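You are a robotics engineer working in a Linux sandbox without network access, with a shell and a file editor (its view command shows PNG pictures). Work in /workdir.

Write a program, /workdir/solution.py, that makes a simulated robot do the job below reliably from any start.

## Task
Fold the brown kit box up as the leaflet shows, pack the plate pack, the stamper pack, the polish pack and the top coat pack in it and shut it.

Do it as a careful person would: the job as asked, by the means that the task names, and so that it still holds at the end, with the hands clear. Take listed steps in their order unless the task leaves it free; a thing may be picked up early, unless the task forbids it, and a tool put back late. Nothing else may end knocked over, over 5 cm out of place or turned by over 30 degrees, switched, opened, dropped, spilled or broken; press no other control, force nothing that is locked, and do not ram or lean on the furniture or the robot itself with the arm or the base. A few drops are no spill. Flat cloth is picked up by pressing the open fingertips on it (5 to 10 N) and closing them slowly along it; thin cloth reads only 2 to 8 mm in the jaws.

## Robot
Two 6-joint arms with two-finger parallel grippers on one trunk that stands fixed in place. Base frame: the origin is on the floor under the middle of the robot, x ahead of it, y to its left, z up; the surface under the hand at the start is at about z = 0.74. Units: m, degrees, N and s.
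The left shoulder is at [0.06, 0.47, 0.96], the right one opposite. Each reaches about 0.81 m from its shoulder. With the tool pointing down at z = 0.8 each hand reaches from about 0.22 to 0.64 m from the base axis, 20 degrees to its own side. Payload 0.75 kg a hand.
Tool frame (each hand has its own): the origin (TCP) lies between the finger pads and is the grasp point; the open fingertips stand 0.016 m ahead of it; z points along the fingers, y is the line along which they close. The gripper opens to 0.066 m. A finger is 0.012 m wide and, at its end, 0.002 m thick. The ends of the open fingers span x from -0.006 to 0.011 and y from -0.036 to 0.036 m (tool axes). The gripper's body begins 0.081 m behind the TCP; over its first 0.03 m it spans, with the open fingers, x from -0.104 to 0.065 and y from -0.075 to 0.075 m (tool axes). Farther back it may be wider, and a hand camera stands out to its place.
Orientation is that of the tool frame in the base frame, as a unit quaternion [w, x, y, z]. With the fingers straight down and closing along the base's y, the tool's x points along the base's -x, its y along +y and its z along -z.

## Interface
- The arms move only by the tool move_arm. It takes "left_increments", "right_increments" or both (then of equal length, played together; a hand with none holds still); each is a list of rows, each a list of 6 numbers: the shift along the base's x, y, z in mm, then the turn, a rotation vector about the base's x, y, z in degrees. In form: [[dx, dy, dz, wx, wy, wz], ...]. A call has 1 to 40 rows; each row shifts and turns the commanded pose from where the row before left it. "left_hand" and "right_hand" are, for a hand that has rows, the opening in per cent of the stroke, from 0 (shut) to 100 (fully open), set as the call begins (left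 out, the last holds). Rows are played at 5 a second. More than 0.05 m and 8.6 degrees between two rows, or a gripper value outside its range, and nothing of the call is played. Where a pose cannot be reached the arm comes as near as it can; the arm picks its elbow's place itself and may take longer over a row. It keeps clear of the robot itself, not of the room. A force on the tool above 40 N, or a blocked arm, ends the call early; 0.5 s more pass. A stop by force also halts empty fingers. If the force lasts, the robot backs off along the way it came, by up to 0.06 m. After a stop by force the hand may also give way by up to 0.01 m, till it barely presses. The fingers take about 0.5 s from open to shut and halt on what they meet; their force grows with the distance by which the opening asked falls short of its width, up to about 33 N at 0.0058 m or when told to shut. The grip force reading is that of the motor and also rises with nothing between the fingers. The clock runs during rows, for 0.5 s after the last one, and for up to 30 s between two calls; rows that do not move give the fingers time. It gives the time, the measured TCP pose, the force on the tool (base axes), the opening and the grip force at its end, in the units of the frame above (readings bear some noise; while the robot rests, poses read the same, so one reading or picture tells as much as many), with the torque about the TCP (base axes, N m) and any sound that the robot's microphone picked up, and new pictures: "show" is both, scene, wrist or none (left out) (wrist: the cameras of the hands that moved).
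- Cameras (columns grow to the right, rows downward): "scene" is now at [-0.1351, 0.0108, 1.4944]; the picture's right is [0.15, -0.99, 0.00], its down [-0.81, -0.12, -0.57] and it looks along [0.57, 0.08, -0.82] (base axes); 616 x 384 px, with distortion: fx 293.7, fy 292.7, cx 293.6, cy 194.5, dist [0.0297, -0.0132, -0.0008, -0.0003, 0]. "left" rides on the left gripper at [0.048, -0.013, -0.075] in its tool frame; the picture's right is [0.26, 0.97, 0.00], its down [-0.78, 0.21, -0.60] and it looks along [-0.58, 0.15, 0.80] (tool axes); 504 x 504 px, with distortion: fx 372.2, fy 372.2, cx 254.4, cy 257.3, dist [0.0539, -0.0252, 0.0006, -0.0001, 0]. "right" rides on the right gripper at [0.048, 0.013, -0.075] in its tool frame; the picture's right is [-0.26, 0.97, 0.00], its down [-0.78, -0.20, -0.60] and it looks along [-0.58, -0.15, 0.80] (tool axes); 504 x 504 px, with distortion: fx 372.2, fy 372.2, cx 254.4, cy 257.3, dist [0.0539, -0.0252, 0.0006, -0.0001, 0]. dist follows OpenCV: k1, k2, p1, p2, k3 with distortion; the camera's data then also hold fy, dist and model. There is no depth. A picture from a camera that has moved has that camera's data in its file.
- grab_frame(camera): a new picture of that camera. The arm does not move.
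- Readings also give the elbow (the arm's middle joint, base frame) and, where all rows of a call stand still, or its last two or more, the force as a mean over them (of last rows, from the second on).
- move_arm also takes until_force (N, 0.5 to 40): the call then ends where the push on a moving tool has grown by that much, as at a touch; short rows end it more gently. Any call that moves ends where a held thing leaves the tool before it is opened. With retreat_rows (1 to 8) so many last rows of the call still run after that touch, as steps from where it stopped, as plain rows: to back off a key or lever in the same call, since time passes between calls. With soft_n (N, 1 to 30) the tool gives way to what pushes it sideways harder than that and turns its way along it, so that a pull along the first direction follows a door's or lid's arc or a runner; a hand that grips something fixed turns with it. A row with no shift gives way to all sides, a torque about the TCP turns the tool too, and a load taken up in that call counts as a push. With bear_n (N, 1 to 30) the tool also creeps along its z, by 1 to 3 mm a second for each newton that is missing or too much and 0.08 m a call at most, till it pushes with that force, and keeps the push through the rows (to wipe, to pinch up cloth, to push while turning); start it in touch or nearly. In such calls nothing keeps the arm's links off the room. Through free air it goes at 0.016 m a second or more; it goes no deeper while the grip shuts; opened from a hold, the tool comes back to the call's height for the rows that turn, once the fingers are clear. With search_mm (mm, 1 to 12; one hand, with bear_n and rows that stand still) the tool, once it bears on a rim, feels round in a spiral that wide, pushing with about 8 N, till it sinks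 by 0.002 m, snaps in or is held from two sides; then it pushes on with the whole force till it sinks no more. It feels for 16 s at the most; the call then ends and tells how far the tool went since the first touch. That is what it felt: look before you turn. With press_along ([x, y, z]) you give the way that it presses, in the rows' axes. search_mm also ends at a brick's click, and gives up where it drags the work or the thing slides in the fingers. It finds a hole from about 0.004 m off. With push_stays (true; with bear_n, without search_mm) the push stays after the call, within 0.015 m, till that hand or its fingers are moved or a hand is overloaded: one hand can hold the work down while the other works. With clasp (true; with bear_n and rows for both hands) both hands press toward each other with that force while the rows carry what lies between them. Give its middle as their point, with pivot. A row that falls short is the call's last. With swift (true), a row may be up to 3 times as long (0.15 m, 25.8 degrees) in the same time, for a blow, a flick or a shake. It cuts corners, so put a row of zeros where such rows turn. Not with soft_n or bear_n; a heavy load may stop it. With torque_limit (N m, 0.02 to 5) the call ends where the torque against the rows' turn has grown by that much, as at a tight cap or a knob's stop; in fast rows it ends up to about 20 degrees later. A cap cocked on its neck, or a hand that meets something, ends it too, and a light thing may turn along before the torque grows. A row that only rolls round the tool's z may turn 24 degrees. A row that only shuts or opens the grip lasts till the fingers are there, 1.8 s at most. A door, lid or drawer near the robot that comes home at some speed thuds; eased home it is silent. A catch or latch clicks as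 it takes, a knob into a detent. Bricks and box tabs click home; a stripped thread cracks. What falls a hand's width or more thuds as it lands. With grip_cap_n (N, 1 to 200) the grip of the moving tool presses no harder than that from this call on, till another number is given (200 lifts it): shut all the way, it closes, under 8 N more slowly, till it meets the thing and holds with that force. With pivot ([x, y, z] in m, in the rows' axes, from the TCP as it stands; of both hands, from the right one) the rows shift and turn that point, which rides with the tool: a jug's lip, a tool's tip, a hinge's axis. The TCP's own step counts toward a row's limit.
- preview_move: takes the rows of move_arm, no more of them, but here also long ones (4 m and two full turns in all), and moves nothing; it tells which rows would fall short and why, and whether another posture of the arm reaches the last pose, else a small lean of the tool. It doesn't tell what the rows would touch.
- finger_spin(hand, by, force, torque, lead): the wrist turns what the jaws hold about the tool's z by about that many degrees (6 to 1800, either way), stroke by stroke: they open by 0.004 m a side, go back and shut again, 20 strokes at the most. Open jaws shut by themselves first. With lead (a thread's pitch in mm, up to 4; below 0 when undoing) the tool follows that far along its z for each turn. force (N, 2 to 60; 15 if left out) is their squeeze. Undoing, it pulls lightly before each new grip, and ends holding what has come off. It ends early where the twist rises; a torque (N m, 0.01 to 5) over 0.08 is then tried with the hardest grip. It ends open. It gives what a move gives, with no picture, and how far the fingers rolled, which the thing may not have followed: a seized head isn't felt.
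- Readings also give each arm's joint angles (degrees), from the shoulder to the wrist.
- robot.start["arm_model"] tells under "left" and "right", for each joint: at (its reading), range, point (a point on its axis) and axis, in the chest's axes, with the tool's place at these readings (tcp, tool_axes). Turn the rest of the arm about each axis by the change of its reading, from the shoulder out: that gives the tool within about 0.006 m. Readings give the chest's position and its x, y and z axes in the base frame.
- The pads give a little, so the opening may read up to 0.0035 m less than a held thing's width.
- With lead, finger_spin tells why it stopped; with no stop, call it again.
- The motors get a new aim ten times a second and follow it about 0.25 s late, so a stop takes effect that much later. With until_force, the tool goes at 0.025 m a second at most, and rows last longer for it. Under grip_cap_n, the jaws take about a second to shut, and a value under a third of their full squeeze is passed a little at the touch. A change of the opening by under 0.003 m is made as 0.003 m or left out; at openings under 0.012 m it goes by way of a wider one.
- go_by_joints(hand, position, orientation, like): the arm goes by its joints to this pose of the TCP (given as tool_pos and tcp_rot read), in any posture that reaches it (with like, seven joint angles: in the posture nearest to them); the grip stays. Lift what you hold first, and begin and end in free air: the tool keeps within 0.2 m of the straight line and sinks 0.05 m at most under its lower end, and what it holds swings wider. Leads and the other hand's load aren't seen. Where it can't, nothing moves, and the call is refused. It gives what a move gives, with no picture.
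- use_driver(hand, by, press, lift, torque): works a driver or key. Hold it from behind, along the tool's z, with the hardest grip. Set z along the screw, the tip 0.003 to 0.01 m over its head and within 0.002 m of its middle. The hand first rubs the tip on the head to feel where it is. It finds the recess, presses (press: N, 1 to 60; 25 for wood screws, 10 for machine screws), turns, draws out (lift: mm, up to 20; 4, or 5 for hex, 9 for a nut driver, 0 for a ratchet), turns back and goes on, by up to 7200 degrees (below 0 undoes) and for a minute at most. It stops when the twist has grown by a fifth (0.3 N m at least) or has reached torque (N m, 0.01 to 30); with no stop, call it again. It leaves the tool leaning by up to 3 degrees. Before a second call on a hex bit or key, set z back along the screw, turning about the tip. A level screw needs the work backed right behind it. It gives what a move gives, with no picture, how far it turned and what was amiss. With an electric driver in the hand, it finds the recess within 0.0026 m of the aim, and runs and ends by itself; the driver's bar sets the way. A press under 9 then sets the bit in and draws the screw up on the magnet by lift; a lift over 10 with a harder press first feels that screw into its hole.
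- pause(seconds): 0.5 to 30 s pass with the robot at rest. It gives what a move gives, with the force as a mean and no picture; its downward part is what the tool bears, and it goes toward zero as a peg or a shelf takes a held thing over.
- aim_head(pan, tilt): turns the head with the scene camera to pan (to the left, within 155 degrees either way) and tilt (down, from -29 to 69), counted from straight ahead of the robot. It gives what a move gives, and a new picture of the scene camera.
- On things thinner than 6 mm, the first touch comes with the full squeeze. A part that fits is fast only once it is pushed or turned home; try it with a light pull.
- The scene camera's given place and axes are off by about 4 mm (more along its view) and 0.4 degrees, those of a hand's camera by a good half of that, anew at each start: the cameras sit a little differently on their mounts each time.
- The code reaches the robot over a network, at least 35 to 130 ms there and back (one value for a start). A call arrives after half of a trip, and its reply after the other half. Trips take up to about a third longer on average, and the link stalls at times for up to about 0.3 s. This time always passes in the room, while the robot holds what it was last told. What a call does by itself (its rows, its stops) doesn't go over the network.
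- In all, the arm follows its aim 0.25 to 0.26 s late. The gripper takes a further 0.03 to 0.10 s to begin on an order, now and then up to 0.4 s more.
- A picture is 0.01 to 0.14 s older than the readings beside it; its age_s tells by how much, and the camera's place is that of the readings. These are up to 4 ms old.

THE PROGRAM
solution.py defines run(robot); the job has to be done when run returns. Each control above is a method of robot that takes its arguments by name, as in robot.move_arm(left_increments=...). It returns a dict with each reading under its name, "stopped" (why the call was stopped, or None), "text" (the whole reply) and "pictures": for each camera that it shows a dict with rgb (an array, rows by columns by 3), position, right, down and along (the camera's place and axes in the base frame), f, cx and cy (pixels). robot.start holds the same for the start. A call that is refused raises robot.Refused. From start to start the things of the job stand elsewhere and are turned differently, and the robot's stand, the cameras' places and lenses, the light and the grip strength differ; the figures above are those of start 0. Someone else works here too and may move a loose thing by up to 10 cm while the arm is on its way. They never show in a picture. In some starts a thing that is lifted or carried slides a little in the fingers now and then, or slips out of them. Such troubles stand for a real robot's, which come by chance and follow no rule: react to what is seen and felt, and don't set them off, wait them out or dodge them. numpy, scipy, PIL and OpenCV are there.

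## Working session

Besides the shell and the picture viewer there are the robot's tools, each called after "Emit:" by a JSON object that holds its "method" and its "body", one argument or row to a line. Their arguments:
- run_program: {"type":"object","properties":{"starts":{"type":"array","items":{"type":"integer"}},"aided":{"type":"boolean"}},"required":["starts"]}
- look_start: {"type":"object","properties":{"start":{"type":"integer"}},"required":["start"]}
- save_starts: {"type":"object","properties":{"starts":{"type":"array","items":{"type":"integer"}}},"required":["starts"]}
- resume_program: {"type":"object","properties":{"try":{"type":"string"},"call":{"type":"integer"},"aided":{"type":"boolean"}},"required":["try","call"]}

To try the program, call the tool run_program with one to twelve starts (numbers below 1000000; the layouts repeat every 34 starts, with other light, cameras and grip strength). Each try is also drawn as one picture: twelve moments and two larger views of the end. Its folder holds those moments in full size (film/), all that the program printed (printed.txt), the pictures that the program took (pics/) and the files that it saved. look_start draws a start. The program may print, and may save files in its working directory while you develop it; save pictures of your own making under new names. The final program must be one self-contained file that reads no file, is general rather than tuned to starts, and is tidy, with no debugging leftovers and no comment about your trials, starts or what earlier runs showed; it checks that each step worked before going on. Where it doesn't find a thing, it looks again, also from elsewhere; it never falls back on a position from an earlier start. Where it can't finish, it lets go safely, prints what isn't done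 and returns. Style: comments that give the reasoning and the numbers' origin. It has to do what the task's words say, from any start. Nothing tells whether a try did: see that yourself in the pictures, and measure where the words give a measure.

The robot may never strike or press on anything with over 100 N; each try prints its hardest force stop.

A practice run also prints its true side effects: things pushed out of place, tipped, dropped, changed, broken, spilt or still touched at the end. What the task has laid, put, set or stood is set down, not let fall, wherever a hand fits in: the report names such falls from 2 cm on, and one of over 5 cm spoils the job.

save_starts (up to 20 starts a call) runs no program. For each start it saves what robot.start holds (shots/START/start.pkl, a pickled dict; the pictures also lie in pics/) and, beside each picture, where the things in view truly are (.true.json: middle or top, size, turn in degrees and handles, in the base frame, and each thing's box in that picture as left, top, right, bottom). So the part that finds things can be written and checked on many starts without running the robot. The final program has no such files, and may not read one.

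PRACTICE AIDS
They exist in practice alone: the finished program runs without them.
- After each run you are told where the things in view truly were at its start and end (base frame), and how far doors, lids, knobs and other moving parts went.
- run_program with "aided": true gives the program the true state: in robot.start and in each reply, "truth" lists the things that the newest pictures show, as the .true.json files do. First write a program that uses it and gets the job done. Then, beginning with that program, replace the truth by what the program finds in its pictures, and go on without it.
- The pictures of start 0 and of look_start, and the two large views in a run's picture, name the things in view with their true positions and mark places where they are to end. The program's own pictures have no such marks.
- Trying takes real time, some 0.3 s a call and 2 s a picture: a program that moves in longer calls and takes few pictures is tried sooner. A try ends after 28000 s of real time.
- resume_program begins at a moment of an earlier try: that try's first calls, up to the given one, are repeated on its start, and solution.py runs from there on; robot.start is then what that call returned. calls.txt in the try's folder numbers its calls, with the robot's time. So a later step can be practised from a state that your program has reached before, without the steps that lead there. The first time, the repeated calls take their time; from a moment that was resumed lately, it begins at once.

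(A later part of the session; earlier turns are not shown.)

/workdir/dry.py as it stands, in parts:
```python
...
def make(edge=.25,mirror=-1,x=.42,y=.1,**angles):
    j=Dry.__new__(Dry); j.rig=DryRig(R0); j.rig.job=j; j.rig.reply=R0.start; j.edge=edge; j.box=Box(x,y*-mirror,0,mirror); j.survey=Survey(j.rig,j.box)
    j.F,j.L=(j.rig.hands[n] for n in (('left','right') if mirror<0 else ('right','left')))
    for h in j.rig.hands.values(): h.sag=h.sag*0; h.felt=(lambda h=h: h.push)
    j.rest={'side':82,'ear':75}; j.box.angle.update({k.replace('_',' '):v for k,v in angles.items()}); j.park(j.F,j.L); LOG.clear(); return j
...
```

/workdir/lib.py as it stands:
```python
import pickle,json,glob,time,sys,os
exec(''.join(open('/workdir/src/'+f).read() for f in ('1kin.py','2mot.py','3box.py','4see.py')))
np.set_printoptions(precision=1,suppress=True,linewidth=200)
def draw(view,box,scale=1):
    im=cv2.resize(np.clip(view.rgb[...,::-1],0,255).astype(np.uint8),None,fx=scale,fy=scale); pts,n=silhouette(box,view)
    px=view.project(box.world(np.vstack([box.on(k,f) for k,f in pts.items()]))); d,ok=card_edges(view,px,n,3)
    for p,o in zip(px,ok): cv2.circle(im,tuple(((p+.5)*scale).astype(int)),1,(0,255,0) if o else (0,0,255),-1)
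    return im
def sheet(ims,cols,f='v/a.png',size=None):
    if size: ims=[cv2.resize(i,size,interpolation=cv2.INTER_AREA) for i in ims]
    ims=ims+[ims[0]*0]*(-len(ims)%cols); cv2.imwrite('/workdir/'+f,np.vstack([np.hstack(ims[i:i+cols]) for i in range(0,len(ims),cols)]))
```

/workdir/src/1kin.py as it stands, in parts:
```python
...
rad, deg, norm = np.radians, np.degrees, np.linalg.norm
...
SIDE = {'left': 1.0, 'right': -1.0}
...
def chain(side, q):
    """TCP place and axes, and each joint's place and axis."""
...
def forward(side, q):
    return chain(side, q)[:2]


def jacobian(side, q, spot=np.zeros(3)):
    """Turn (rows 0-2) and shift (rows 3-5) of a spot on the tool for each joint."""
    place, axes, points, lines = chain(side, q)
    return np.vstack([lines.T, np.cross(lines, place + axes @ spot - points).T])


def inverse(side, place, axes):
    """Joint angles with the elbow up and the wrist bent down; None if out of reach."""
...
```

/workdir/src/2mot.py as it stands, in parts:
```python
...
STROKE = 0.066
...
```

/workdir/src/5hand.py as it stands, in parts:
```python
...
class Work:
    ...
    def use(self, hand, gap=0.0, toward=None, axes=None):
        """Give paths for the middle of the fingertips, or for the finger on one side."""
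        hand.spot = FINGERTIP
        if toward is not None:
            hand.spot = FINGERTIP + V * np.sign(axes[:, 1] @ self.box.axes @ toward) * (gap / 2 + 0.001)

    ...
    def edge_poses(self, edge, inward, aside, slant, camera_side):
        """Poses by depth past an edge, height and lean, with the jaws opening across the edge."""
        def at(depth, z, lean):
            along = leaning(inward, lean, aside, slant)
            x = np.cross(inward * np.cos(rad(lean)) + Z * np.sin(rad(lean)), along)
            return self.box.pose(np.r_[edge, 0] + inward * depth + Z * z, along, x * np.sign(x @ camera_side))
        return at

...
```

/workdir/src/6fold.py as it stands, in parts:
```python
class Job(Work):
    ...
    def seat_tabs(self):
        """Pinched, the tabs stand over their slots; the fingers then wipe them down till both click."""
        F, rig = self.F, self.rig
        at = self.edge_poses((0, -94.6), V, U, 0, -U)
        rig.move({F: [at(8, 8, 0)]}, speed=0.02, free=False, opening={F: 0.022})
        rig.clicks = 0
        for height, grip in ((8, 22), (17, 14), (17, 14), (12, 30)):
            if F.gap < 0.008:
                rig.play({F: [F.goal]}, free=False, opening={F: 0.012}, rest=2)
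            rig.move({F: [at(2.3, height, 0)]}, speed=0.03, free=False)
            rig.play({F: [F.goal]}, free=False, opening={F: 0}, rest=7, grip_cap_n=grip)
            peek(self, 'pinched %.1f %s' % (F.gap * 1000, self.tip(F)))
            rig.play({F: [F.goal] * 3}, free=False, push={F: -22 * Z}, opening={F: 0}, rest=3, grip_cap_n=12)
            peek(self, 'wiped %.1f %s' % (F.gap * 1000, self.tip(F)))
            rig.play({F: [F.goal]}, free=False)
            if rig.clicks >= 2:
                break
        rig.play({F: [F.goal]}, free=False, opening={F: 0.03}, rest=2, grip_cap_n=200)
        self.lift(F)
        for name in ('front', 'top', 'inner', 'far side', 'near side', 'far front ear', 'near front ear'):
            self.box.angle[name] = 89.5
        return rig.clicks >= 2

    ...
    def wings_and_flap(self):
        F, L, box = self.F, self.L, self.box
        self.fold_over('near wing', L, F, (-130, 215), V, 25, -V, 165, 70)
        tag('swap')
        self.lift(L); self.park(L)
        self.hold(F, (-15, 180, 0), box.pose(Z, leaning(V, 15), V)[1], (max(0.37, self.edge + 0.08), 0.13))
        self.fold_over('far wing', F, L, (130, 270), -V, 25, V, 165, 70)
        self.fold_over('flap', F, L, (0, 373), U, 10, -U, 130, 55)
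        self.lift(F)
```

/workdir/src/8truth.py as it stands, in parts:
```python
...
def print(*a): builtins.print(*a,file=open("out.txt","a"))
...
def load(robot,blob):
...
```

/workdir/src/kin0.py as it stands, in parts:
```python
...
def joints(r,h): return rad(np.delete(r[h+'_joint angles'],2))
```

```bash
cd /workdir; awk '$1>=667 && $1<=689' runs/055_start16/trace.txt | sed 's/.* r \[/[/' | cut -c1-130; echo; awk '$1>=528 && $1<=550' runs/055_start16/trace.txt | sed 's/.* r \[/[/' | cut -c1-130; echo;  awk '$1>=418 && $1<=441' runs/055_start16/trace.txt | sed 's/.* r \[/[/' | cut -c1-130
```

```text
[ 367.9 -254.2  869. ] g[2.1 0.7 1. ] p[0. 0. 0.] f[-0.7 -1.9 -0.1] F[9.4, 4.8, -1.8] gap66.0 0.0
[ 367.8 -255.   788.9] g[2.1 1.5 1.1] p[0. 0. 0.] f[ 0.7 -0.1  0.1] F[2.0, 0.9, 2.8] gap66.0 0.1
[ 368.7 -253.2  789.4] g[ 1.3 -0.3  0.6] p[0. 0. 0.] f[-0.3 -1.8 -0. ] F[1.0, 1.9, 4.1] gap66.0 0.1
[ 368.9 -253.1  789.3] g[ 1.4 -0.2  0.8] p[0. 0. 0.] f[-0.3 -0.9 -0. ] F[0.8, 1.4, 3.0] gap66.0 0.0
[ 361.5 -258.6  747. ] g[0.6 2.4 1. ] p[0. 0. 0.] f[0.2 0.  0. ] F[1.8, -0.7, 4.5] gap66.0 0.1
[ 359.8 -258.4  740.6] g[ 2.2  2.3 -3.7] p[0. 0. 0.] f[2.2 2.4 0.2] F[-5.4, -6.2, 16.9] gap66.0 0.0
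[ 359.8 -258.3  740.6] g[ 2.3  2.2 -0. ] p[0.1 2.8 0. ] f[1.9 3.1 0.1] F[-1.5, -7.6, 13.8] gap66.0 0.1
[ 359.9 -258.5  740.8] g[ 2.2  2.3 -0.2] p[0.1 2.8 0. ] f[-0.2  3.1 -0.2] F[0.1, -8.1, 8.5] gap66.0 0.0
[ 359.9 -258.5  740.7] g[ 2.2  2.3 -2.1] p[0. 2. 0.] f[ 0.8  2.6 -0. ] F[-2.8, -8.0, 11.8] gap66.0 0.2
[ 355.5 -252.   740.6] g[ 6.5 -4.1 -1. ] p[0. 2. 0.] f[0.3 0.6 0. ] F[1.8, 1.6, -4.6] gap66.0 0.0
[ 354.8 -251.1  741.3] g[ 7.2 -5.1 -0.7] p[0. 2. 0.] f[0.5 1.3 0. ] F[0.2, -1.0, -6.8] gap66.0 0.0
[ 354.6 -250.3  741.8] g[ 7.5 -5.9 -0.1] p[0. 2. 0.] f[ 0.3  1.  -0. ] F[-0.1, -0.6, -6.4] gap66.0 0.0
[ 354.3 -249.6  742.8] g[ 7.7 -6.5 -0.2] p[0. 2. 0.] f[ 0.4  1.4 -0. ] F[-0.5, -0.1, -5.7] gap66.0 0.0
[ 356.7 -252.8  744.8] g[ 5.4 -3.4 -0.7] p[-0.  -0.5 -0. ] f[ 0.3 -0.5  0.1] F[2.7, 3.3, -6.2] gap66.0 0.1
[ 362.1 -256.   749.4] g[-0.  -0.1 -1.4] p[0. 0. 0.] f[1.8 0.6 0.3] F[5.6, 6.4, -5.3] gap66.0 0.0
[ 362.4 -257.2  740.5] g[-0.3  1.1 -3.7] p[0. 0. 0.] f[1.  2.7 0.3] F[-2.1, -1.8, 20.5] gap66.0 0.0
[ 362.4 -257.2  740.7] g[-0.3  1.1 -0.1] p[0.1 2.8 0. ] f[0.3 2.9 0.2] F[1.0, -7.2, 11.7] gap66.0 0.0
[ 362.4 -257.2  740.7] g[-0.3  1.1 -0.1] p[0.1 2.8 0. ] f[0.1 2.8 0.1] F[0.3, -5.9, 11.1] gap66.0 0.1
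[ 362.4 -257.2  740.7] g[-0.3  1.1 -2.1] p[0.1 2.5 0. ] f[0.7 3.4 0.3] F[0.1, -5.7, 16.6] gap66.0 0.5
[ 359.9 -253.5  741.1] g[ 2.2 -2.6 -1.5] p[0.1 2.5 0. ] f[-0.2  1.9  0.1] F[0.6, -0.6, -5.3] gap66.0 0.0
[ 357.8 -246.5  759.9] g[ 4.4 -6.2 -1.3] p[0.1 2.5 0. ] f[-0.3  6.3  1.2] F[5.0, 4.5, -7.5] gap66.0 0.0
[ 362.8 -188.4  762.1] g[0.8 3.6 2.6] p[0. 0. 0.] f[3.2 7.1 3.5] F[-4.9, -4.8, 4.7] gap66.0 0.0

[ 509.1 -144.8  868.4] g[-0.1  0.5  1.6] p[0. 0. 0.] f[2.7 1.4 0.7] F[-11.9, -6.8, 0.1] gap66.0 0.1
[ 507.3 -143.6  790.4] g[ 1.7 -0.7 -0.4] p[0. 0. 0.] f[1.5 0.4 0.2] F[1.7, 1.2, 4.0] gap66.0 0.1
[ 507.1 -143.4  789.4] g[ 2.1 -0.5  0.8] p[0. 0. 0.] f[0.6 0.2 0.1] F[-0.7, -0.2, 4.2] gap66.0 0.0
[ 509.5 -150.7  748.8] g[ 0.4  1.3 -0.8] p[0. 0. 0.] f[2.4 0.8 0.5] F[0.2, 0.7, 4.4] gap66.0 0.0
[ 511.7 -150.8  740. ] g[-1.9  1.4 -1.9] p[0. 0. 0.] f[0.5 0.7 0.4] F[-9.7, -4.4, 4.1] gap65.8 0.1
[ 513.  -150.3  740.1] g[-3.1  0.8 -5. ] p[0. 0. 0.] f[1.2 0.1 0.1] F[-10.8, -6.0, 9.3] gap65.3 0.0
[ 511.7 -150.1  740.6] g[-1.6  0.8 -0.2] p[-2.8  0.   0. ] f[-1.7  0.  -0.1] F[-0.9, -4.2, 3.2] gap66.0 0.1
[ 511.5 -149.9  740.6] g[-1.4  0.6 -0.3] p[-2.8  0.   0. ] f[-2.7  0.1 -0.1] F[6.1, -1.5, 1.9] gap66.0 0.1
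[ 511.5 -149.9  740.5] g[-1.4  0.6 -2.2] p[-2.  0.  0.] f[-1.5  0.2 -0. ] F[-4.9, -4.6, 5.2] gap66.0 0.0
[ 507.2 -144.9  740.5] g[ 2.9 -4.3 -1.1] p[-2.  0.  0.] f[-1.4 -0.2 -0.2] F[6.1, 2.9, -2.9] gap66.0 0.1
[ 505.9 -144.9  740.7] g[ 4.1 -4.3 -0.3] p[-2.  0.  0.] f[-1.3  0.  -0. ] F[6.9, 3.5, -5.4] gap66.0 0.1
[ 505.8 -144.6  743.3] g[ 4.2 -4.6 -1.9] p[-2.  0.  0.] f[-1.4  0.  -0.1] F[11.1, 4.6, -6.5] gap66.0 0.0
[ 508.5 -149.   743.6] g[ 1.5 -0.3 -0.7] p[ 0.5 -0.  -0. ] f[0.3 0.2 0.1] F[2.6, 1.6, -4.4] gap66.0 0.0
[ 512.1 -148.4  749.7] g[-2.  -0.8 -1.7] p[0. 0. 0.] f[-2.2 -0.1 -0. ] F[-11.4, -5.4, 4.2] gap66.0 0.0
[ 510.1 -148.9  740.3] g[-0.1 -0.4 -2.3] p[0. 0. 0.] f[0.2 0.1 0. ] F[-12.0, -5.3, 6.0] gap65.7 0.1
[ 510.6 -148.8  740.2] g[-0.6 -0.4 -5.1] p[0. 0. 0.] f[ 1.   0.1 -0. ] F[-14.0, -7.3, 10.8] gap65.0 0.1
[ 507.3 -147.7  740.6] g[ 2.9 -1.4 -0.2] p[-2.8  0.   0. ] f[-0.5 -0.3 -0.1] F[-7.3, -5.2, 4.1] gap66.0 0.0
[ 501.6 -144.5  740.6] g[ 8.5 -4.6 -0.2] p[-2.8  0.   0. ] f[ 0.7  0.  -0.1] F[-6.8, -4.4, 3.9] gap66.0 0.2
[ 500.3 -142.5  741.2] g[ 9.9 -6.6 -2.7] p[-2.5  0.   0. ] f[-1.6 -0.3  0. ] F[-4.0, -2.9, 2.5] gap66.0 0.2
[ 488.4 -137.   759.4] g[ 18.3 -12.1  -2. ] p[-2.5  0.   0. ] f[-0.8 -0.4  0. ] F[1.2, 1.1, -5.7] gap66.0 0.1
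[ 507.1 -146.9  868.1] g[-0.4 -2.2  1.9] p[0. 0. 0.] f[ 0.3 -0.3 -0.2] F[-1.2, 0.4, -5.6] gap66.0 0.1
[ 507.5 -150.2  869.1] g[1.6 1.1 0.9] p[0. 0. 0.] f[1.7 0.3 0.2] F[14.4, 6.8, -2.5] gap66.0 0.0

[ 410.9 -366.7  871.4] g[ 0.4 -0.6 -1.4] p[0. 0. 0.] f[1.2 0.9 0.2] F[8.5, 3.9, -1.9] gap66.0 0.0
[ 408.9 -368.5  788.8] g[2.4 1.2 1.2] p[0. 0. 0.] f[0.7 0.1 0.1] F[1.2, 1.5, 4.0] gap66.0 0.0
[ 411.7 -369.   789.4] g[-0.4  1.7  0.6] p[0. 0. 0.] f[-1.1 -0.2 -0.2] F[1.5, 1.6, 4.1] gap66.0 0.0
[ 405.5 -371.5  747.1] g[-0.1  1.7  0.9] p[0. 0. 0.] f[ 0.7 -2.8  0.2] F[1.7, -0.6, 3.9] gap66.0 0.0
[ 404.2 -370.   738.2] g[ 1.2  0.3 -1.3] p[0. 0. 0.] f[ 1.2 -0.2  0.2] F[-1.6, -3.0, 10.9] gap66.0 0.1
[ 404.3 -370.1  738.1] g[ 1.2  0.3 -4.2] p[0. 0. 0.] f[2.5 0.9 0.4] F[-6.5, -3.7, 19.1] gap66.0 0.1
[ 403.2 -370.6  739.8] g[ 2.3  0.1 -0.1] p[-0.1  2.8  0. ] f[ 0.1  2.9 -0.1] F[-3.3, -8.2, 10.3] gap66.0 0.8
[ 403.2 -370.6  739.8] g[ 2.3  0.1 -0.1] p[-0.1  2.8  0. ] f[ 0.1  2.1 -0.1] F[-1.9, -6.4, 10.1] gap66.0 0.1
[ 403.1 -370.7  739.8] g[ 2.3  0.1 -2.1] p[-0.  2.  0.] f[ 0.7  3.3 -0. ] F[-8.2, -7.7, 11.9] gap66.0 0.0
[ 400.8 -365.   739.5] g[ 4.7 -5.5 -0.8] p[-0.  2.  0.] f[ 0.   1.8 -0.1] F[-0.9, -0.8, -6.0] gap66.0 0.0
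[ 400.9 -364.8  739.7] g[ 4.5 -5.7 -0. ] p[-0.  2.  0.] f[-0.5  1.5 -0.2] F[-0.1, -0.5, -6.0] gap66.0 0.0
[ 400.8 -363.3  740.9] g[ 4.7 -7.3 -0.2] p[-0.  2.  0.] f[ 0.5 -0.   0.1] F[1.2, 1.1, -6.0] gap66.0 0.0
[ 400.2 -363.4  742.1] g[ 5.3 -7.1 -0.4] p[-0.  2.  0.] f[ 0.   3.3 -0.1] F[1.2, -0.8, -6.6] gap66.0 0.0
[ 403.3 -367.9  743.8] g[ 2.2 -2.7 -0.7] p[ 0.  -0.5 -0. ] f[-0.7 -0.7 -0.1] F[6.1, 3.8, -4.5] gap66.0 0.2
[ 406.6 -369.8  749.7] g[-1.1 -0.7 -1.7] p[0. 0. 0.] f[0.5 3.7 0.3] F[7.9, 2.9, -4.9] gap66.0 0.1
[ 404.2 -370.5  739.7] g[ 1.3  0.  -2.8] p[0. 0. 0.] f[2.6 4.5 0.6] F[-2.9, -1.1, 14.3] gap65.8 0.2
[ 403.8 -370.7  740.2] g[ 1.6  0.  -0.1] p[-0.1  2.8  0. ] f[0.9 3.8 0.3] F[-3.7, -6.5, 8.3] gap66.0 0.1
[ 403.8 -370.8  740.2] g[ 1.7  0.1 -0.1] p[-0.1  2.8  0. ] f[0.1 2.3 0.1] F[-0.7, -5.2, 8.1] gap66.0 0.0
[ 403.8 -370.7  740.1] g[ 1.6  0.  -2.1] p[-0.1  2.5  0. ] f[0.8 2.1 0.2] F[-0.9, -5.8, 12.1] gap66.0 0.4
[ 400.3 -365.6  740.2] g[ 5.2 -5.1 -1.1] p[-0.1  2.5  0. ] f[1.3 1.3 0.3] F[1.4, -0.1, -4.2] gap66.0 0.1
[ 399.2 -363.9  740.6] g[ 6.3 -6.8 -0.5] p[-0.1  2.5  0. ] f[-0.3  0.5 -0. ] F[5.0, 0.0, -6.7] gap66.0 0.1
[ 398.  -353.3  760.4] g[  7.4 -14.   -1.3] p[-0.1  2.5  0. ] f[-0.6  1.6  0.3] F[8.4, 2.8, -5.6] gap66.0 0.1
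```

```bash
cd /workdir; cat > t6.py <<'E'
from lib import *
import matplotlib; matplotlib.use('Agg'); import matplotlib.pyplot as plt
def rd(f):
    o=[]; f=open(f,'rb')
    while True:
        try: o.append(pickle.load(f))
        except EOFError: return o
R=rd('runs/055_start16/joints.pkl')
fig,ax=plt.subplots(2,6,figsize=(16,7))
for k in (0,1):
    rows=[]
    for a,b in zip(R,R[1:]):
        n,q,order,goal,head,push,F,T,hang=b[k]
        p=forward(SIDE[n],q)[0]
        if push.any() or np.allclose(order,a[k][2]) or p[2]<0.80: continue
        rows.append(np.r_[deg(order+hang-q),deg(q-a[k][1]),deg(q)])
    rows=np.array(rows)
    for j in range(6):
        ax[k,j].scatter(np.sign(rows[:,6+j])*np.abs(rows[:,6+j])**.5,rows[:,j],c=rows[:,12+j],s=12); ax[k,j].grid(); ax[k,j].set_title(f'{n} J{j+1}')
plt.tight_layout(); plt.savefig('v/a.png',dpi=90)
E
python3 t6.py
```

```text
Traceback (most recent call last):
  File "/workdir/t6.py", line 2, in <module>
    import matplotlib; matplotlib.use('Agg'); import matplotlib.pyplot as plt
    ^^^^^^^^^^^^^^^^^
ModuleNotFoundError: No module named 'matplotlib'
```

View /workdir/v/a.png

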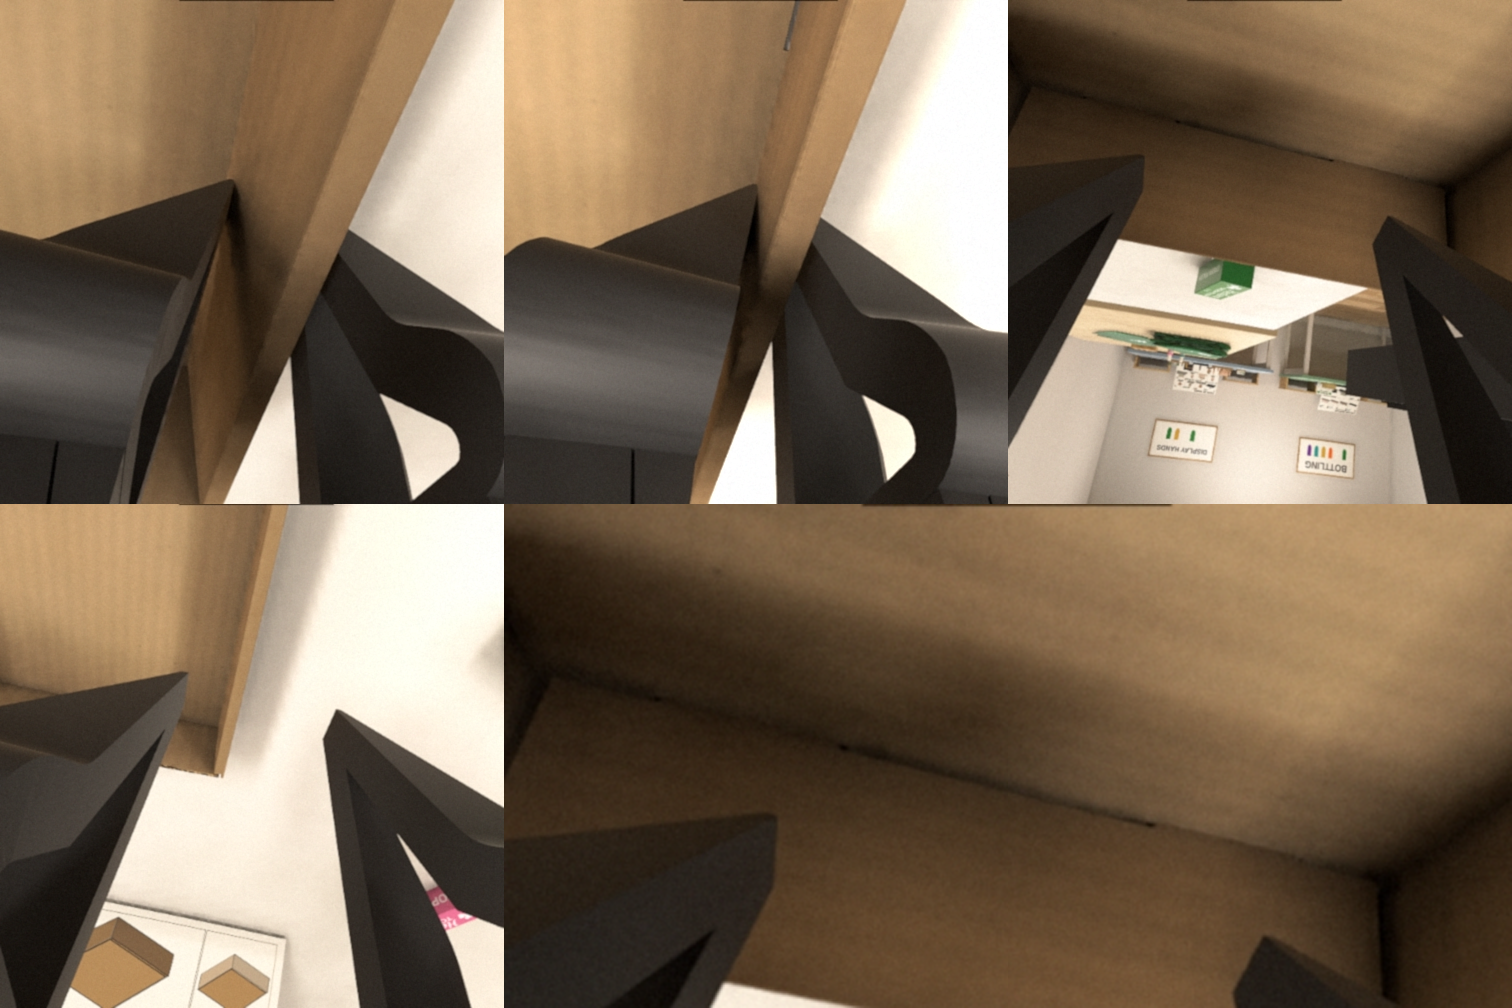

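```bash
cd /workdir; cat >> lib.py <<'E'
def rd(f):
    o=[]; f=open(f,'rb')
    while True:
        try: o.append(pickle.load(f))
        except EOFError: return o
E
cat > t6.py <<'E'
from lib import *
np.set_printoptions(precision=2)
R=rd('runs/055_start16/joints.pkl')
for k in (0,1):
    rows=[]
    for a,b in zip(R,R[1:]):
        n,q,order,goal,head,push,F,T,hang=b[k]
        p=forward(SIDE[n],q)[0]
        if push.any() or np.allclose(order,a[k][2]) or p[2]<0.80: continue
        rows.append(np.r_[deg(order+hang-q),deg(q-a[k][1]),deg(q)])
    rows=np.array(rows); print(n,len(rows))
    for j in range(6):
        print(' J',j+1,*[f'{nm}: n{m.sum()} {np.percentile(rows[m,j],[10,50,90])}' for nm,m in (('neg',rows[:,6+j]<-.3),('still',np.abs(rows[:,6+j])<.3),('pos',rows[:,6+j]>.3)) if m.any()])
# the flap attempt
print()
for i,b in enumerate(R):
    n,q,order,goal,head,push,F,T,hang=b[1]
    p=forward(-1,q)[0]
    if p[1]<-.23 and p[1]>-.28 and p[2]<.79 and i>250:
        print(i,deg(q),'err',deg(order+hang-q),'push',push[1],F,T)
        c=globals().get('c',0)+1
        if c>16: break
E
python3 t6.py
```

```text
left 13
 J 1 neg: n2 [-0.11 -0.08 -0.05] still: n10 [-0.15 -0.04  0.27] pos: n1 [0.28 0.28 0.28]
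 J 2 neg: n6 [-1.21 -1.13 -1.03] still: n2 [0.42 0.6  0.78] pos: n5 [0.22 0.28 0.43]
 J 3 neg: n7 [-0.48 -0.39  0.02] still: n3 [0.46 0.81 0.86] pos: n3 [0.59 0.7  0.87]
 J 4 neg: n3 [-0.11 -0.05  0.09] still: n2 [0.11 0.21 0.31] pos: n8 [-0.08  0.17  0.42]
 J 5 neg: n6 [-0.37 -0.26  0.07] still: n1 [0.35 0.35 0.35] pos: n6 [-0.07  0.02  0.54]
 J 6 neg: n5 [0.14 0.29 0.69] still: n3 [0.05 0.09 0.4 ] pos: n5 [0.43 0.8  0.96]
right 69
 J 1 neg: n10 [-0.35 -0.14  0.02] still: n44 [-0.05  0.28  0.7 ] pos: n15 [0.33 0.58 0.81]
 J 2 neg: n42 [-1.68 -1.03 -0.76] still: n4 [0.25 0.38 0.5 ] pos: n23 [0.   0.18 0.38]
 J 3 neg: n33 [-0.1   0.22  1.19] still: n14 [0.14 0.73 1.28] pos: n22 [0.86 1.01 1.86]
 J 4 neg: n43 [-0.54  0.16  0.39] still: n13 [-1.   -0.2   0.52] pos: n13 [0.11 0.47 0.6 ]
 J 5 neg: n30 [-1.3  -0.86 -0.2 ] still: n2 [-0.53 -0.41 -0.29] pos: n37 [-0.99 -0.41  0.1 ]
 J 6 neg: n22 [-0.45 -0.04  0.28] still: n10 [-0.31  0.54  1.72] pos: n37 [0.   0.59 1.48]

291 [ 37.15  22.51 126.2   13.09  16.    26.49] err [ 0.57  1.1   0.88 -0.54 -1.4   1.03] push 0.0 [-2.1, -1.8, 20.5] [-0.96, 0.52, -0.1]
292 [ 37.1   22.48 126.21  13.3   16.01  26.3 ] err [ 1.72  0.41  0.67 -0.26 -1.22  1.71] push 2.7994101275443035 [1.0, -7.2, 11.7] [-0.69, 0.37, 0.06]
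293 [ 37.1   22.48 126.21  13.3   16.01  26.3 ] err [ 1.72  0.41  0.67 -0.2  -1.11  1.71] push 2.7994101275443035 [0.3, -5.9, 11.1] [-0.67, 0.38, 0.13]
294 [ 37.09  22.48 126.21  13.41  16.01  26.21] err [ 1.61  0.77  0.63 -0.2  -1.39  1.56] push 2.499473328164557 [0.1, -5.7, 16.6] [-0.96, 0.54, 0.05]
319 [ 37.12  22.44 126.2   14.41  16.29  26.01] err [ 1.75  0.51  0.55 -0.27 -1.06  2.13] push 2.7991448965960455 [-1.5, -7.3, 10.3] [-0.49, 0.0, 0.05]
```

```bash
cd /workdir; cat > t7.py <<'E'
from lib import *
np.set_printoptions(precision=2)
R=rd(sys.argv[1]+'/joints.pkl')
for k in (0,1):
    E1=[];E2=[];Q=[];JI=[]
    for a,b in zip(R,R[1:]):
        n,q,order,goal,head,push,F,T,hang=b[k]
        if np.allclose(order,a[k][2]): continue
        J=jacobian(SIDE[n],q); E1.append(order-q); E2.append(-J.T@np.r_[T,F]); Q.append(q); JI.append(np.linalg.inv(J))
    E1,E2,Q,JI=map(np.array,(E1,E2,Q,JI)); s=SIDE[n]; N=len(Q)
    # features: per joint 1/KP, const, gravity lever ; shared cartesian offset
    A=np.zeros((N,6,24))
    for i,q in enumerate(Q):
        p,Rr,pts,ax=chain(s,q)
        for j in range(6):
            A[i,j,j]=E2[i,j]; A[i,j,6+j]=np.cross(pts[3]+Rr[:,2]*.1-pts[j],-Z)@ax[j]; A[i,j,12+j]=np.cross(Rr[:,0],-Z)@ax[j]*(j>2) + (j==1)*np.cross(pts[2]-pts[1],-Z)@ax[j]
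        A[i,:,18:]=JI[i]
    w=np.array([1,3,3,.5,1,.3])[None,:,None]
    x=np.linalg.lstsq((A*w).reshape(-1,24),(E1*w[...,0]).ravel(),rcond=None)[0]; r=E1-A@x
    print(n,N,'KP',1/x[:6],'grav',deg(x[6:12]),deg(x[12:18]),'offset deg',deg(x[18:21]),'mm',x[21:]*1000,'\n res',deg(r.std(0)),deg(np.median(np.abs(r),0)))
E
python3 t7.py runs/055_start16
```

```text
left 91 KP [  86.9   224.47  319.23   64.99 1095.39   51.75] grav [ -0.     1.17  -3.41 -13.97  -6.43   0.  ] [-0.   -4.39 -0.    0.13  0.28  0.21] offset deg [-0.08  0.    0.39] mm [-2.78  1.91  5.4 ] 
 res [0.27 0.44 0.3  0.29 0.33 0.32] [0.18 0.34 0.2  0.21 0.25 0.18]
right 287 KP [126.77 188.27 352.93 115.88 585.26  37.78] grav [ 0.   -0.87 -2.1   1.68 -8.17 -0.  ] [ 0.   -1.18 -0.    0.28  0.21  0.54] offset deg [ 0.1  -0.02 -0.52] mm [-4.27  0.83  1.13] 
 res [0.34 0.4  0.25 0.47 0.38 0.49] [0.25 0.27 0.16 0.23 0.27 0.28]
```

```bash
cd /workdir; cat > t8.py <<'E'
from dry import *
for edge in (.19,.32):
  j=make(edge,-1); box=j.box; F,L=j.F,j.L
  for name,h,x,y,e,inw,aside,cam,sl in (('far side',F,max(.37,edge+.08),.1,(143,-20),-U,V,-V,(25,)),('near side',L,max(.45,edge+.18),.1,(-143,20),U,-V,V,(25,)),
     ('front',F,max(.42,edge+.12),.1,(0,-201),V,U,-U,(10,0,-10,-20)),('flap0',L,max(.4,edge+.08),.02,(0,373),-V,U,-U,(10,0,-10,-20)),('flap0',L,max(.44,edge+.12),.05,(0,373),-V,U,-U,(10,0,-10,-20)),
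     ('near wing',F,max(.43,edge+.16),.18,(-130,215),U,V,-V,(25,15)),('far wing',L,max(.37,edge+.08),.13,(130,270),-U,-V,V,(25,15)),('flap',L,max(.37,edge+.08),.13,(0,373),-V,U,-U,(10,0,-10,-20))):
    box.x,box.y=x,y; o=''
    for s in sl:
        at=j.edge_poses(e,inw,aside,s,cam); j.use(h,STROKE,-inw,at(0,0,8)[1])
        o+=f' | {s}:'
        for lean in (6,12,20,40,55):
            q=inverse(h.side,at(0,0,lean)[0]-at(0,0,lean)[1]@h.spot,at(0,0,lean)[1])
            o+=' -' if q is None else f' {deg(q[4]):.0f}'
    print(edge,name,o)
E
python3 t8.py
```

```text
0.19 far side  | 25: 51 60 72 - -
0.19 near side  | 25: 34 29 24 26 39
0.19 front  | 10: 25 22 21 37 53 | 0: 39 36 36 45 58 | -10: 53 51 50 56 66 | -20: 66 65 64 68 75
0.19 flap0  | 10: 20 19 21 40 56 | 0: 34 33 35 47 61 | -10: 48 47 48 57 68 | -20: 62 61 61 68 77
0.19 flap0  | 10: 26 24 24 39 55 | 0: 40 39 38 48 61 | -10: 54 53 53 59 69 | -20: 68 67 67 71 79
0.19 near wing  | 25: 27 22 16 25 41 | 15: 41 37 33 35 47
0.19 far wing  | 25: 49 57 68 99 - | 15: 54 63 76 - -
0.19 flap  | 10: 24 19 15 32 50 | 0: 36 32 30 38 53 | -10: 49 46 44 49 59 | -20: 62 59 57 60 68
0.32 far side  | 25: 56 66 79 - -
0.32 near side  | 25: 41 34 27 23 35
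0.32 front  | 10: 27 24 24 37 53 | 0: 41 39 38 47 59 | -10: 55 53 52 58 68 | -20: 69 68 66 70 77
0.32 flap0  | 10: 20 19 21 40 56 | 0: 34 33 35 47 61 | -10: 48 47 48 57 68 | -20: 62 61 61 68 77
0.32 flap0  | 10: 26 24 24 39 55 | 0: 40 39 38 48 61 | -10: 54 53 53 59 69 | -20: 68 67 67 71 79
0.32 near wing  | 25: 33 27 19 21 36 | 15: 47 41 35 33 43
0.32 far wing  | 25: 53 62 74 - - | 15: 59 69 83 - -
0.32 flap  | 10: 27 22 19 32 50 | 0: 40 36 33 40 54 | -10: 53 50 47 51 61 | -20: 66 63 61 63 70
```

Emit:
{"method": "run_program", "body": {
  "starts": [15,3,18,20],
  "aided": true
}}

```text
start 15: the program ran to its end; ended at 466 s after 396 calls; force stops 0; side effects: none; picture: runs/056_start15/film.png
truly, at the start (base frame, m): brown kit box middle [0.408, 0.076, 0.741], turned 167.0 degrees; plate pack middle [0.306, -0.399, 0.749], turned 59.0 degrees; brown kit box inside top [0.408, 0.075, 0.742], turned 167.0 degrees; stamper pack middle [0.585, -0.385, 0.753], turned 132.0 degrees; polish pack middle [0.364, 0.331, 0.753], turned -15.0 degrees; top coat pack middle [0.498, 0.377, 0.753], turned 152.0 degrees; brown kit box right side middle [0.294, 0.102, 0.741], turned to 0.0 degrees (shut 90.0, open 0.0); brown kit box right front ear middle [0.322, 0.221, 0.741], turned to -0.0 degrees (shut 90.0, open 0.0); brown kit box front wall middle [0.436, 0.194, 0.741], turned to -0.0 degrees (shut 90.0, open 0.0); brown kit box wall top middle [0.442, 0.222, 0.741], turned to -0.0 degrees (shut 90.0, open 0.0); brown kit box right back ear middle [0.268, -0.015, 0.741], turned to 0.0 degrees (shut 90.0, open 0.0); brown kit box inner wall middle [0.448, 0.249, 0.741], turned to -0.0 degrees (shut 90.0, open 0.0); brown kit box right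 lid wing middle [0.249, -0.135, 0.741], turned to 0.0 degrees (shut 90.0, open 0.0); brown kit box back wall middle [0.381, -0.041, 0.741], turned to -0.0 degrees (shut 90.0, open 0.0); brown kit box lid middle [0.355, -0.155, 0.741], turned to 0.0 degrees (shut 90.0, open 0.0); brown kit box left side middle [0.523, 0.05, 0.741], turned to 0.0 degrees (shut 90.0, open 0.0)
truly, at the end (base frame, m): brown kit box middle [0.368, 0.127, 0.741], turned 177.0 degrees; plate pack middle [0.306, -0.399, 0.749], turned 59.0 degrees; brown kit box inside top [0.368, 0.126, 0.742], turned 177.0 degrees; stamper pack middle [0.585, -0.385, 0.753], turned 132.0 degrees; polish pack middle [0.363, 0.384, 0.753], turned 0.0 degrees; top coat pack middle [0.5, 0.386, 0.753], turned 157.0 degrees; brown kit box lid flap middle [0.352, -0.223, 0.745], turned to 11.3 degrees (shut 90.0, open 0.0); brown kit box back wall middle [0.362, 0.006, 0.741], turned to -0.0 degrees (shut 90.0, open 0.0); brown kit box lid middle [0.357, -0.111, 0.741], turned to 0.0 degrees (shut 90.0, open 0.0); brown kit box right lid wing middle [0.249, -0.11, 0.743], turned to 4.6 degrees (shut 90.0, open 0.0); brown kit box right back ear middle [0.246, 0.012, 0.742], turned to 0.0 degrees (shut 90.0, open 0.0); brown kit box left lid wing middle [0.465, -0.119, 0.743], turned to 6.2 degrees (shut 90.0, open 0.0); brown kit box left back ear middle [0.479, 0.002, 0.744], turned to -0.1 degrees (shut 90.0, open 0.0); brown kit box right side middle [0.251, 0.132, 0.742], turned to 2.9 degrees (shut 90.0, open 0.0); brown kit box left side middle [0.484, 0.122, 0.744], turned to 6.9 degrees (shut 90.0, open 0.0); brown kit box front wall middle [0.373, 0.247, 0.741], turned to -0.0 degrees (shut 90.0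, open 0.0)
truly, parts that move: brown kit box right side turns from 90 (shut) to 0 (open) degrees: 0 at the start, 0 to 18.2 on the way, 2.9 at the end; brown kit box right front ear turns from 90 (shut) to 0 (open) degrees: -0 at the start, -0 to -0 on the way, -0 at the end; brown kit box front wall turns from 90 (shut) to 0 (open) degrees: -0 at the start, -0 to 2.4 on the way, -0 at the end; brown kit box wall top turns from 90 (shut) to 0 (open) degrees: -0 at the start, -0.2 to 11.8 on the way, 0.3 at the end; brown kit box right back ear turns from 90 (shut) to 0 (open) degrees: 0 at the start, 0 to 0 on the way, 0 at the end; brown kit box inner wall turns from 90 (shut) to 0 (open) degrees: -0 at the start, -0 to 11.7 on the way, 0.4 at the end; brown kit box right lid wing turns from 90 (shut) to 0 (open) degrees: 0 at the start, 0 to 20.7 on the way, 4.6 at the end; brown kit box back wall turns from 90 (shut) to 0 (open) degrees: -0 at the start, -0.1 to -0 on the way, -0 at the end

start 3: the program ran to its end; ended at 468 s after 403 calls; force stops 0; side effects: none; picture: runs/056_start3/film.png
truly, at the start (base frame, m): brown kit box middle [0.416, 0.059, 0.741], turned 163.0 degrees; plate pack middle [0.347, -0.395, 0.749], turned 107.0 degrees; brown kit box inside top [0.416, 0.057, 0.742], turned 163.0 degrees; stamper pack middle [0.579, -0.411, 0.753], turned -32.0 degrees; polish pack middle [0.581, 0.299, 0.753], turned -165.0 degrees; top coat pack middle [0.437, 0.38, 0.753], turned 15.0 degrees; brown kit box right front ear middle [0.34, 0.209, 0.741], turned to -0.0 degrees (shut 90.0, open 0.0); brown kit box front wall middle [0.451, 0.174, 0.741], turned to -0.0 degrees (shut 90.0, open 0.0); brown kit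 box wall top middle [0.46, 0.201, 0.741], turned to -0.0 degrees (shut 90.0, open 0.0); brown kit box inner wall middle [0.468, 0.228, 0.741], turned to -0.0 degrees (shut 90.0, open 0.0); brown kit box lid middle [0.346, -0.169, 0.741], turned to 0.0 degrees (shut 90.0, open 0.0); brown kit box right side middle [0.304, 0.093, 0.741], turned to 0.0 degrees (shut 90.0, open 0.0); brown kit box right lid wing middle [0.242, -0.141, 0.741], turned to 0.0 degrees (shut 90.0, open 0.0); brown kit box back wall middle [0.381, -0.057, 0.741], turned to -0.0 degrees (shut 90.0, open 0.0); brown kit box right back ear middle [0.269, -0.022, 0.741], turned to 0.0 degrees (shut 90.0, open 0.0); brown kit box lid flap middle [0.313, -0.277, 0.741], turned to 0.0 degrees (shut 90.0, open 0.0)
truly, at the end (base frame, m): brown kit box middle [0.369, 0.126, 0.741], turned 174.0 degrees; plate pack middle [0.347, -0.395, 0.749], turned 107.0 degrees; brown kit box inside top [0.369, 0.125, 0.742], turned 174.0 degrees; stamper pack middle [0.579, -0.411, 0.753], turned -32.0 degrees; top coat pack middle [0.436, 0.399, 0.753], turned 1.0 degrees; brown kit box lid flap middle [0.333, -0.222, 0.745], turned to 10.4 degrees (shut 90.0, open 0.0); brown kit box back wall middle [0.357, 0.006, 0.741], turned to -0.0 degrees (shut 90.0, open 0.0); brown kit box lid middle [0.344, -0.11, 0.741], turned to 0.0 degrees (shut 90.0, open 0.0); brown kit box right back ear middle [0.241, 0.019, 0.747], turned to 0.0 degrees (shut 90.0, open 0.0); brown kit box right lid wing middle [0.236, -0.102, 0.743], turned to 4.7 degrees (shut 90.0, open 0.0); brown kit box left lid wing middle [0.452, -0.125, 0.743], turned to 5.9 degrees (shut 90.0, open 0.0); brown kit box left back ear middle [0.473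, -0.005, 0.744], turned to -0.1 degrees (shut 90.0, open 0.0); brown kit box right side middle [0.254, 0.139, 0.747], turned to 14.2 degrees (shut 90.0, open 0.0); brown kit box left side middle [0.486, 0.114, 0.744], turned to 6.7 degrees (shut 90.0, open 0.0); brown kit box front wall middle [0.382, 0.247, 0.741], turned to -0.0 degrees (shut 90.0, open 0.0); brown kit box right front ear middle [0.267, 0.259, 0.747], turned to 0.1 degrees (shut 90.0, open 0.0)
truly, parts that move: brown kit box right front ear turns from 90 (shut) to 0 (open) degrees: -0 at the start, -0 to 0.2 on the way, 0.1 at the end; brown kit box front wall turns from 90 (shut) to 0 (open) degrees: -0 at the start, -0 to 4.1 on the way, -0 at the end; brown kit box wall top turns from 90 (shut) to 0 (open) degrees: -0 at the start, -0.2 to 10.3 on the way, 0.5 at the end; brown kit box inner wall turns from 90 (shut) to 0 (open) degrees: -0 at the start, -0 to 10.1 on the way, 0.6 at the end; brown kit box lid turns from 90 (shut) to 0 (open) degrees: 0 at the start, 0 to 0.1 on the way, 0 at the end; brown kit box right side turns from 90 (shut) to 0 (open) degrees: 0 at the start, -0.3 to 37.4 on the way, 14.2 at the end; brown kit box right lid wing turns from 90 (shut) to 0 (open) degrees: 0 at the start, 0 to 21.3 on the way, 4.7 at the end; brown kit box back wall turns from 90 (shut) to 0 (open) degrees: -0 at the start, -0.1 to -0 on the way, -0 at the end

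start 18: the program ran to its end; ended at 541 s after 456 calls; force stops 0; side effects: none; picture: runs/056_start18/film.png
truly, at the start (base frame, m): brown kit box middle [0.438, 0.108, 0.741], turned 163.0 degrees; plate pack middle [0.334, -0.393, 0.749], turned 101.0 degrees; brown kit box inside top [0.437, 0.107, 0.742], turned 163.0 degrees; stamper pack middle [0.516, -0.332, 0.753], turned 89.0 degrees; polish pack middle [0.35, 0.336, 0.753], turned 73.0 degrees; top coat pack middle [0.456, 0.511, 0.753], turned -50.0 degrees; brown kit box lid middle [0.369, -0.12, 0.741], turned to 0.0 degrees (shut 90.0, open 0.0); brown kit box right lid wing middle [0.264, -0.092, 0.741], turned to 0.0 degrees (shut 90.0, open 0.0); brown kit box right front ear middle [0.361, 0.258, 0.741], turned to -0.0 degrees (shut 90.0, open 0.0); brown kit box back wall middle [0.403, -0.008, 0.741], turned to -0.0 degrees (shut 90.0, open 0.0); brown kit box wall top middle [0.481, 0.25, 0.741], turned to -0.0 degrees (shut 90.0, open 0.0); brown kit box front wall middle [0.473, 0.223, 0.741], turned to -0.0 degrees (shut 90.0, open 0.0); brown kit box inner wall middle [0.489, 0.277, 0.741], turned to -0.0 degrees (shut 90.0, open 0.0); brown kit box lid flap middle [0.336, -0.228, 0.741], turned to 0.0 degrees (shut 90.0, open 0.0); brown kit box right back ear middle [0.291, 0.027, 0.741], turned to 0.0 degrees (shut 90.0, open 0.0); brown kit box left lid wing middle [0.471, -0.155, 0.741], turned to 0.0 degrees (shut 90.0, open 0.0)
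truly, at the end (base frame, m): brown kit box middle [0.368, 0.13, 0.741], turned 176.0 degrees; plate pack middle [0.334, -0.393, 0.749], turned 101.0 degrees; brown kit box inside top [0.368, 0.129, 0.742], turned 176.0 degrees; stamper pack middle [0.516, -0.332, 0.753], turned 89.0 degrees; polish pack middle [0.324, 0.377, 0.753], turned 46.0 degrees; top coat pack middle [0.456, 0.511, 0.753], turned -50.0 degrees; brown kit box lid flap middle [0.346, -0.22, 0.745], turned to 9.4 degrees (shut 90.0, open 0.0); brown kit box lid middle [0.353, -0.107, 0.741], turned to 0.0 degrees (shut 90.0, open 0.0); brown kit box back wall middle [0.36, 0.009, 0.741], turned to -0.1 degrees (shut 90.0, open 0.0); brown kit box right lid wing middle [0.244, -0.105, 0.742], turned to 3.0 degrees (shut 90.0, open 0.0); brown kit box right back ear middle [0.244, 0.017, 0.743], turned to 0.0 degrees (shut 90.0, open 0.0); brown kit box left lid wing middle [0.461, -0.118, 0.743], turned to 6.8 degrees (shut 90.0, open 0.0); brown kit box left back ear middle [0.476, 0.003, 0.746], turned to -0.1 degrees (shut 90.0, open 0.0); brown kit box right side middle [0.251, 0.137, 0.743], turned to 3.4 degrees (shut 90.0, open 0.0); brown kit box left side middle [0.484, 0.123, 0.746], turned to 10.4 degrees (shut 90.0, open 0.0); brown kit box front wall middle [0.375, 0.25, 0.741], turned to 0.0 degrees (shut 90.0, open 0.0)
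truly, parts that move: brown kit box lid turns from 90 (shut) to 0 (open) degrees: 0 at the start, 0 to 0.1 on the way, 0 at the end; brown kit box right lid wing turns from 90 (shut) to 0 (open) degrees: 0 at the start, 0 to 18.3 on the way, 3 at the end; brown kit box right front ear turns from 90 (shut) to 0 (open) degrees: -0 at the start, -0 to 0.5 on the way, 0.4 at the end; brown kit box back wall turns from 90 (shut) to 0 (open) degrees: -0 at the start, -0.1 to -0 on the way, -0.1 at the end; brown kit box wall top turns from 90 (shut) to 0 (open) degrees: -0 at the start, -0.1 to 11.3 on the way, 0.3 at the end; brown kit box front wall turns from 90 (shut) to 0 (open) degrees: -0 at the start, -0 to 12.7 on the way, 0 at the end; brown kit box inner wall turns from 90 (shut) to 0 (open) degrees: -0 at the start, -0 to 11.2 on the way, 0.4 at the end; brown kit box lid flap turns from 90 (shut) to 0 (open) degrees: 0 at the start, 0 to 28.9 on the way, 9.4 at the end

start 20: the program ran to its end; ended at 470 s after 383 calls; force stops 0; side effects: none; picture: runs/056_start20/film.png
truly, at the start (base frame, m): brown kit box middle [0.464, -0.134, 0.741], turned 16.0 degrees; plate pack middle [0.394, -0.539, 0.749], turned -128.0 degrees; brown kit box inside top [0.463, -0.132, 0.742], turned 16.0 degrees; stamper pack middle [0.664, -0.317, 0.753], turned 63.0 degrees; polish pack middle [0.477, 0.319, 0.753], turned 19.0 degrees; top coat pack middle [0.327, 0.339, 0.753], turned -161.0 degrees; brown kit box left lid wing middle [0.292, 0.068, 0.741], turned to 0.0 degrees (shut 90.0, open 0.0); brown kit box left front ear middle [0.385, -0.283, 0.741], turned to -0.0 degrees (shut 90.0, open 0.0); brown kit box inner wall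 middle [0.513, -0.304, 0.741], turned to -0.0 degrees (shut 90.0, open 0.0); brown kit box wall top middle [0.505, -0.277, 0.741], turned to -0.0 degrees (shut 90.0, open 0.0); brown kit box front wall middle [0.497, -0.25, 0.741], turned to -0.0 degrees (shut 90.0, open 0.0); brown kit box lid middle [0.397, 0.095, 0.741], turned to 0.0 degrees (shut 90.0, open 0.0); brown kit box lid flap middle [0.366, 0.203, 0.741], turned to 0.0 degrees (shut 90.0, open 0.0); brown kit box left back ear middle [0.318, -0.051, 0.741], turned to 0.0 degrees (shut 90.0, open 0.0); brown kit box left side middle [0.351, -0.166, 0.741], turned to 0.0 degrees (shut 90.0, open 0.0); brown kit box back wall middle [0.43, -0.018, 0.741], turned to -0.0 degrees (shut 90.0, open 0.0)
truly, at the end (base frame, m): brown kit box middle [0.394, -0.133, 0.741], turned 4.0 degrees; plate pack middle [0.394, -0.539, 0.749], turned -128.0 degrees; brown kit box inside top [0.394, -0.131, 0.742], turned 4.0 degrees; polish pack middle [0.477, 0.319, 0.753], turned 19.0 degrees; top coat pack middle [0.327, 0.339, 0.753], turned -161.0 degrees; brown kit box lid flap middle [0.369, 0.217, 0.744], turned to 9.0 degrees (shut 90.0, open 0.0); brown kit box back wall middle [0.385, -0.012, 0.741], turned to -0.0 degrees (shut 90.0, open 0.0); brown kit box lid middle [0.377, 0.104, 0.741], turned to 0.0 degrees (shut 90.0, open 0.0); brown kit box left back ear middle [0.269, -0.021, 0.743], turned to -0.0 degrees (shut 90.0, open 0.0); brown kit box left lid wing middle [0.269, 0.101, 0.745], turned to 11.1 degrees (shut 90.0, open 0.0); brown kit box right lid wing middle [0.484, 0.116, 0.743], turned to 6.6 degrees (shut 90.0, open 0.0); brown kit box right back ear middle [0.502, -0.005, 0.743],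 turned to -0.1 degrees (shut 90.0, open 0.0); brown kit box left side middle [0.277, -0.141, 0.743], turned to 4.4 degrees (shut 90.0, open 0.0); brown kit box right side middle [0.511, -0.124, 0.743], turned to 5.4 degrees (shut 90.0, open 0.0); brown kit box front wall middle [0.403, -0.253, 0.741], turned to -0.0 degrees (shut 90.0, open 0.0); brown kit box left front ear middle [0.286, -0.262, 0.743], turned to 0.0 degrees (shut 90.0, open 0.0)
truly, parts that move: brown kit box left lid wing turns from 90 (shut) to 0 (open) degrees: 0 at the start, 0 to 32.3 on the way, 11.1 at the end; brown kit box left front ear turns from 90 (shut) to 0 (open) degrees: -0 at the start, -0 to 0.1 on the way, 0 at the end; brown kit box inner wall turns from 90 (shut) to 0 (open) degrees: -0 at the start, -0 to 13.6 on the way, 0.5 at the end; brown kit box wall top turns from 90 (shut) to 0 (open) degrees: -0 at the start, -0.1 to 13.8 on the way, 0.4 at the end; brown kit box front wall turns from 90 (shut) to 0 (open) degrees: -0 at the start, -0 to 2.7 on the way, -0 at the end; brown kit box lid turns from 90 (shut) to 0 (open) degrees: 0 at the start, 0 to 0.1 on the way, 0 at the end; brown kit box lid flap turns from 90 (shut) to 0 (open) degrees: 0 at the start, 0 to 29.2 on the way, 9 at the end; brown kit box left back ear turns from 90 (shut) to 0 (open) degrees: 0 at the start, 0 to 0.1 on the way, -0 at the end
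```

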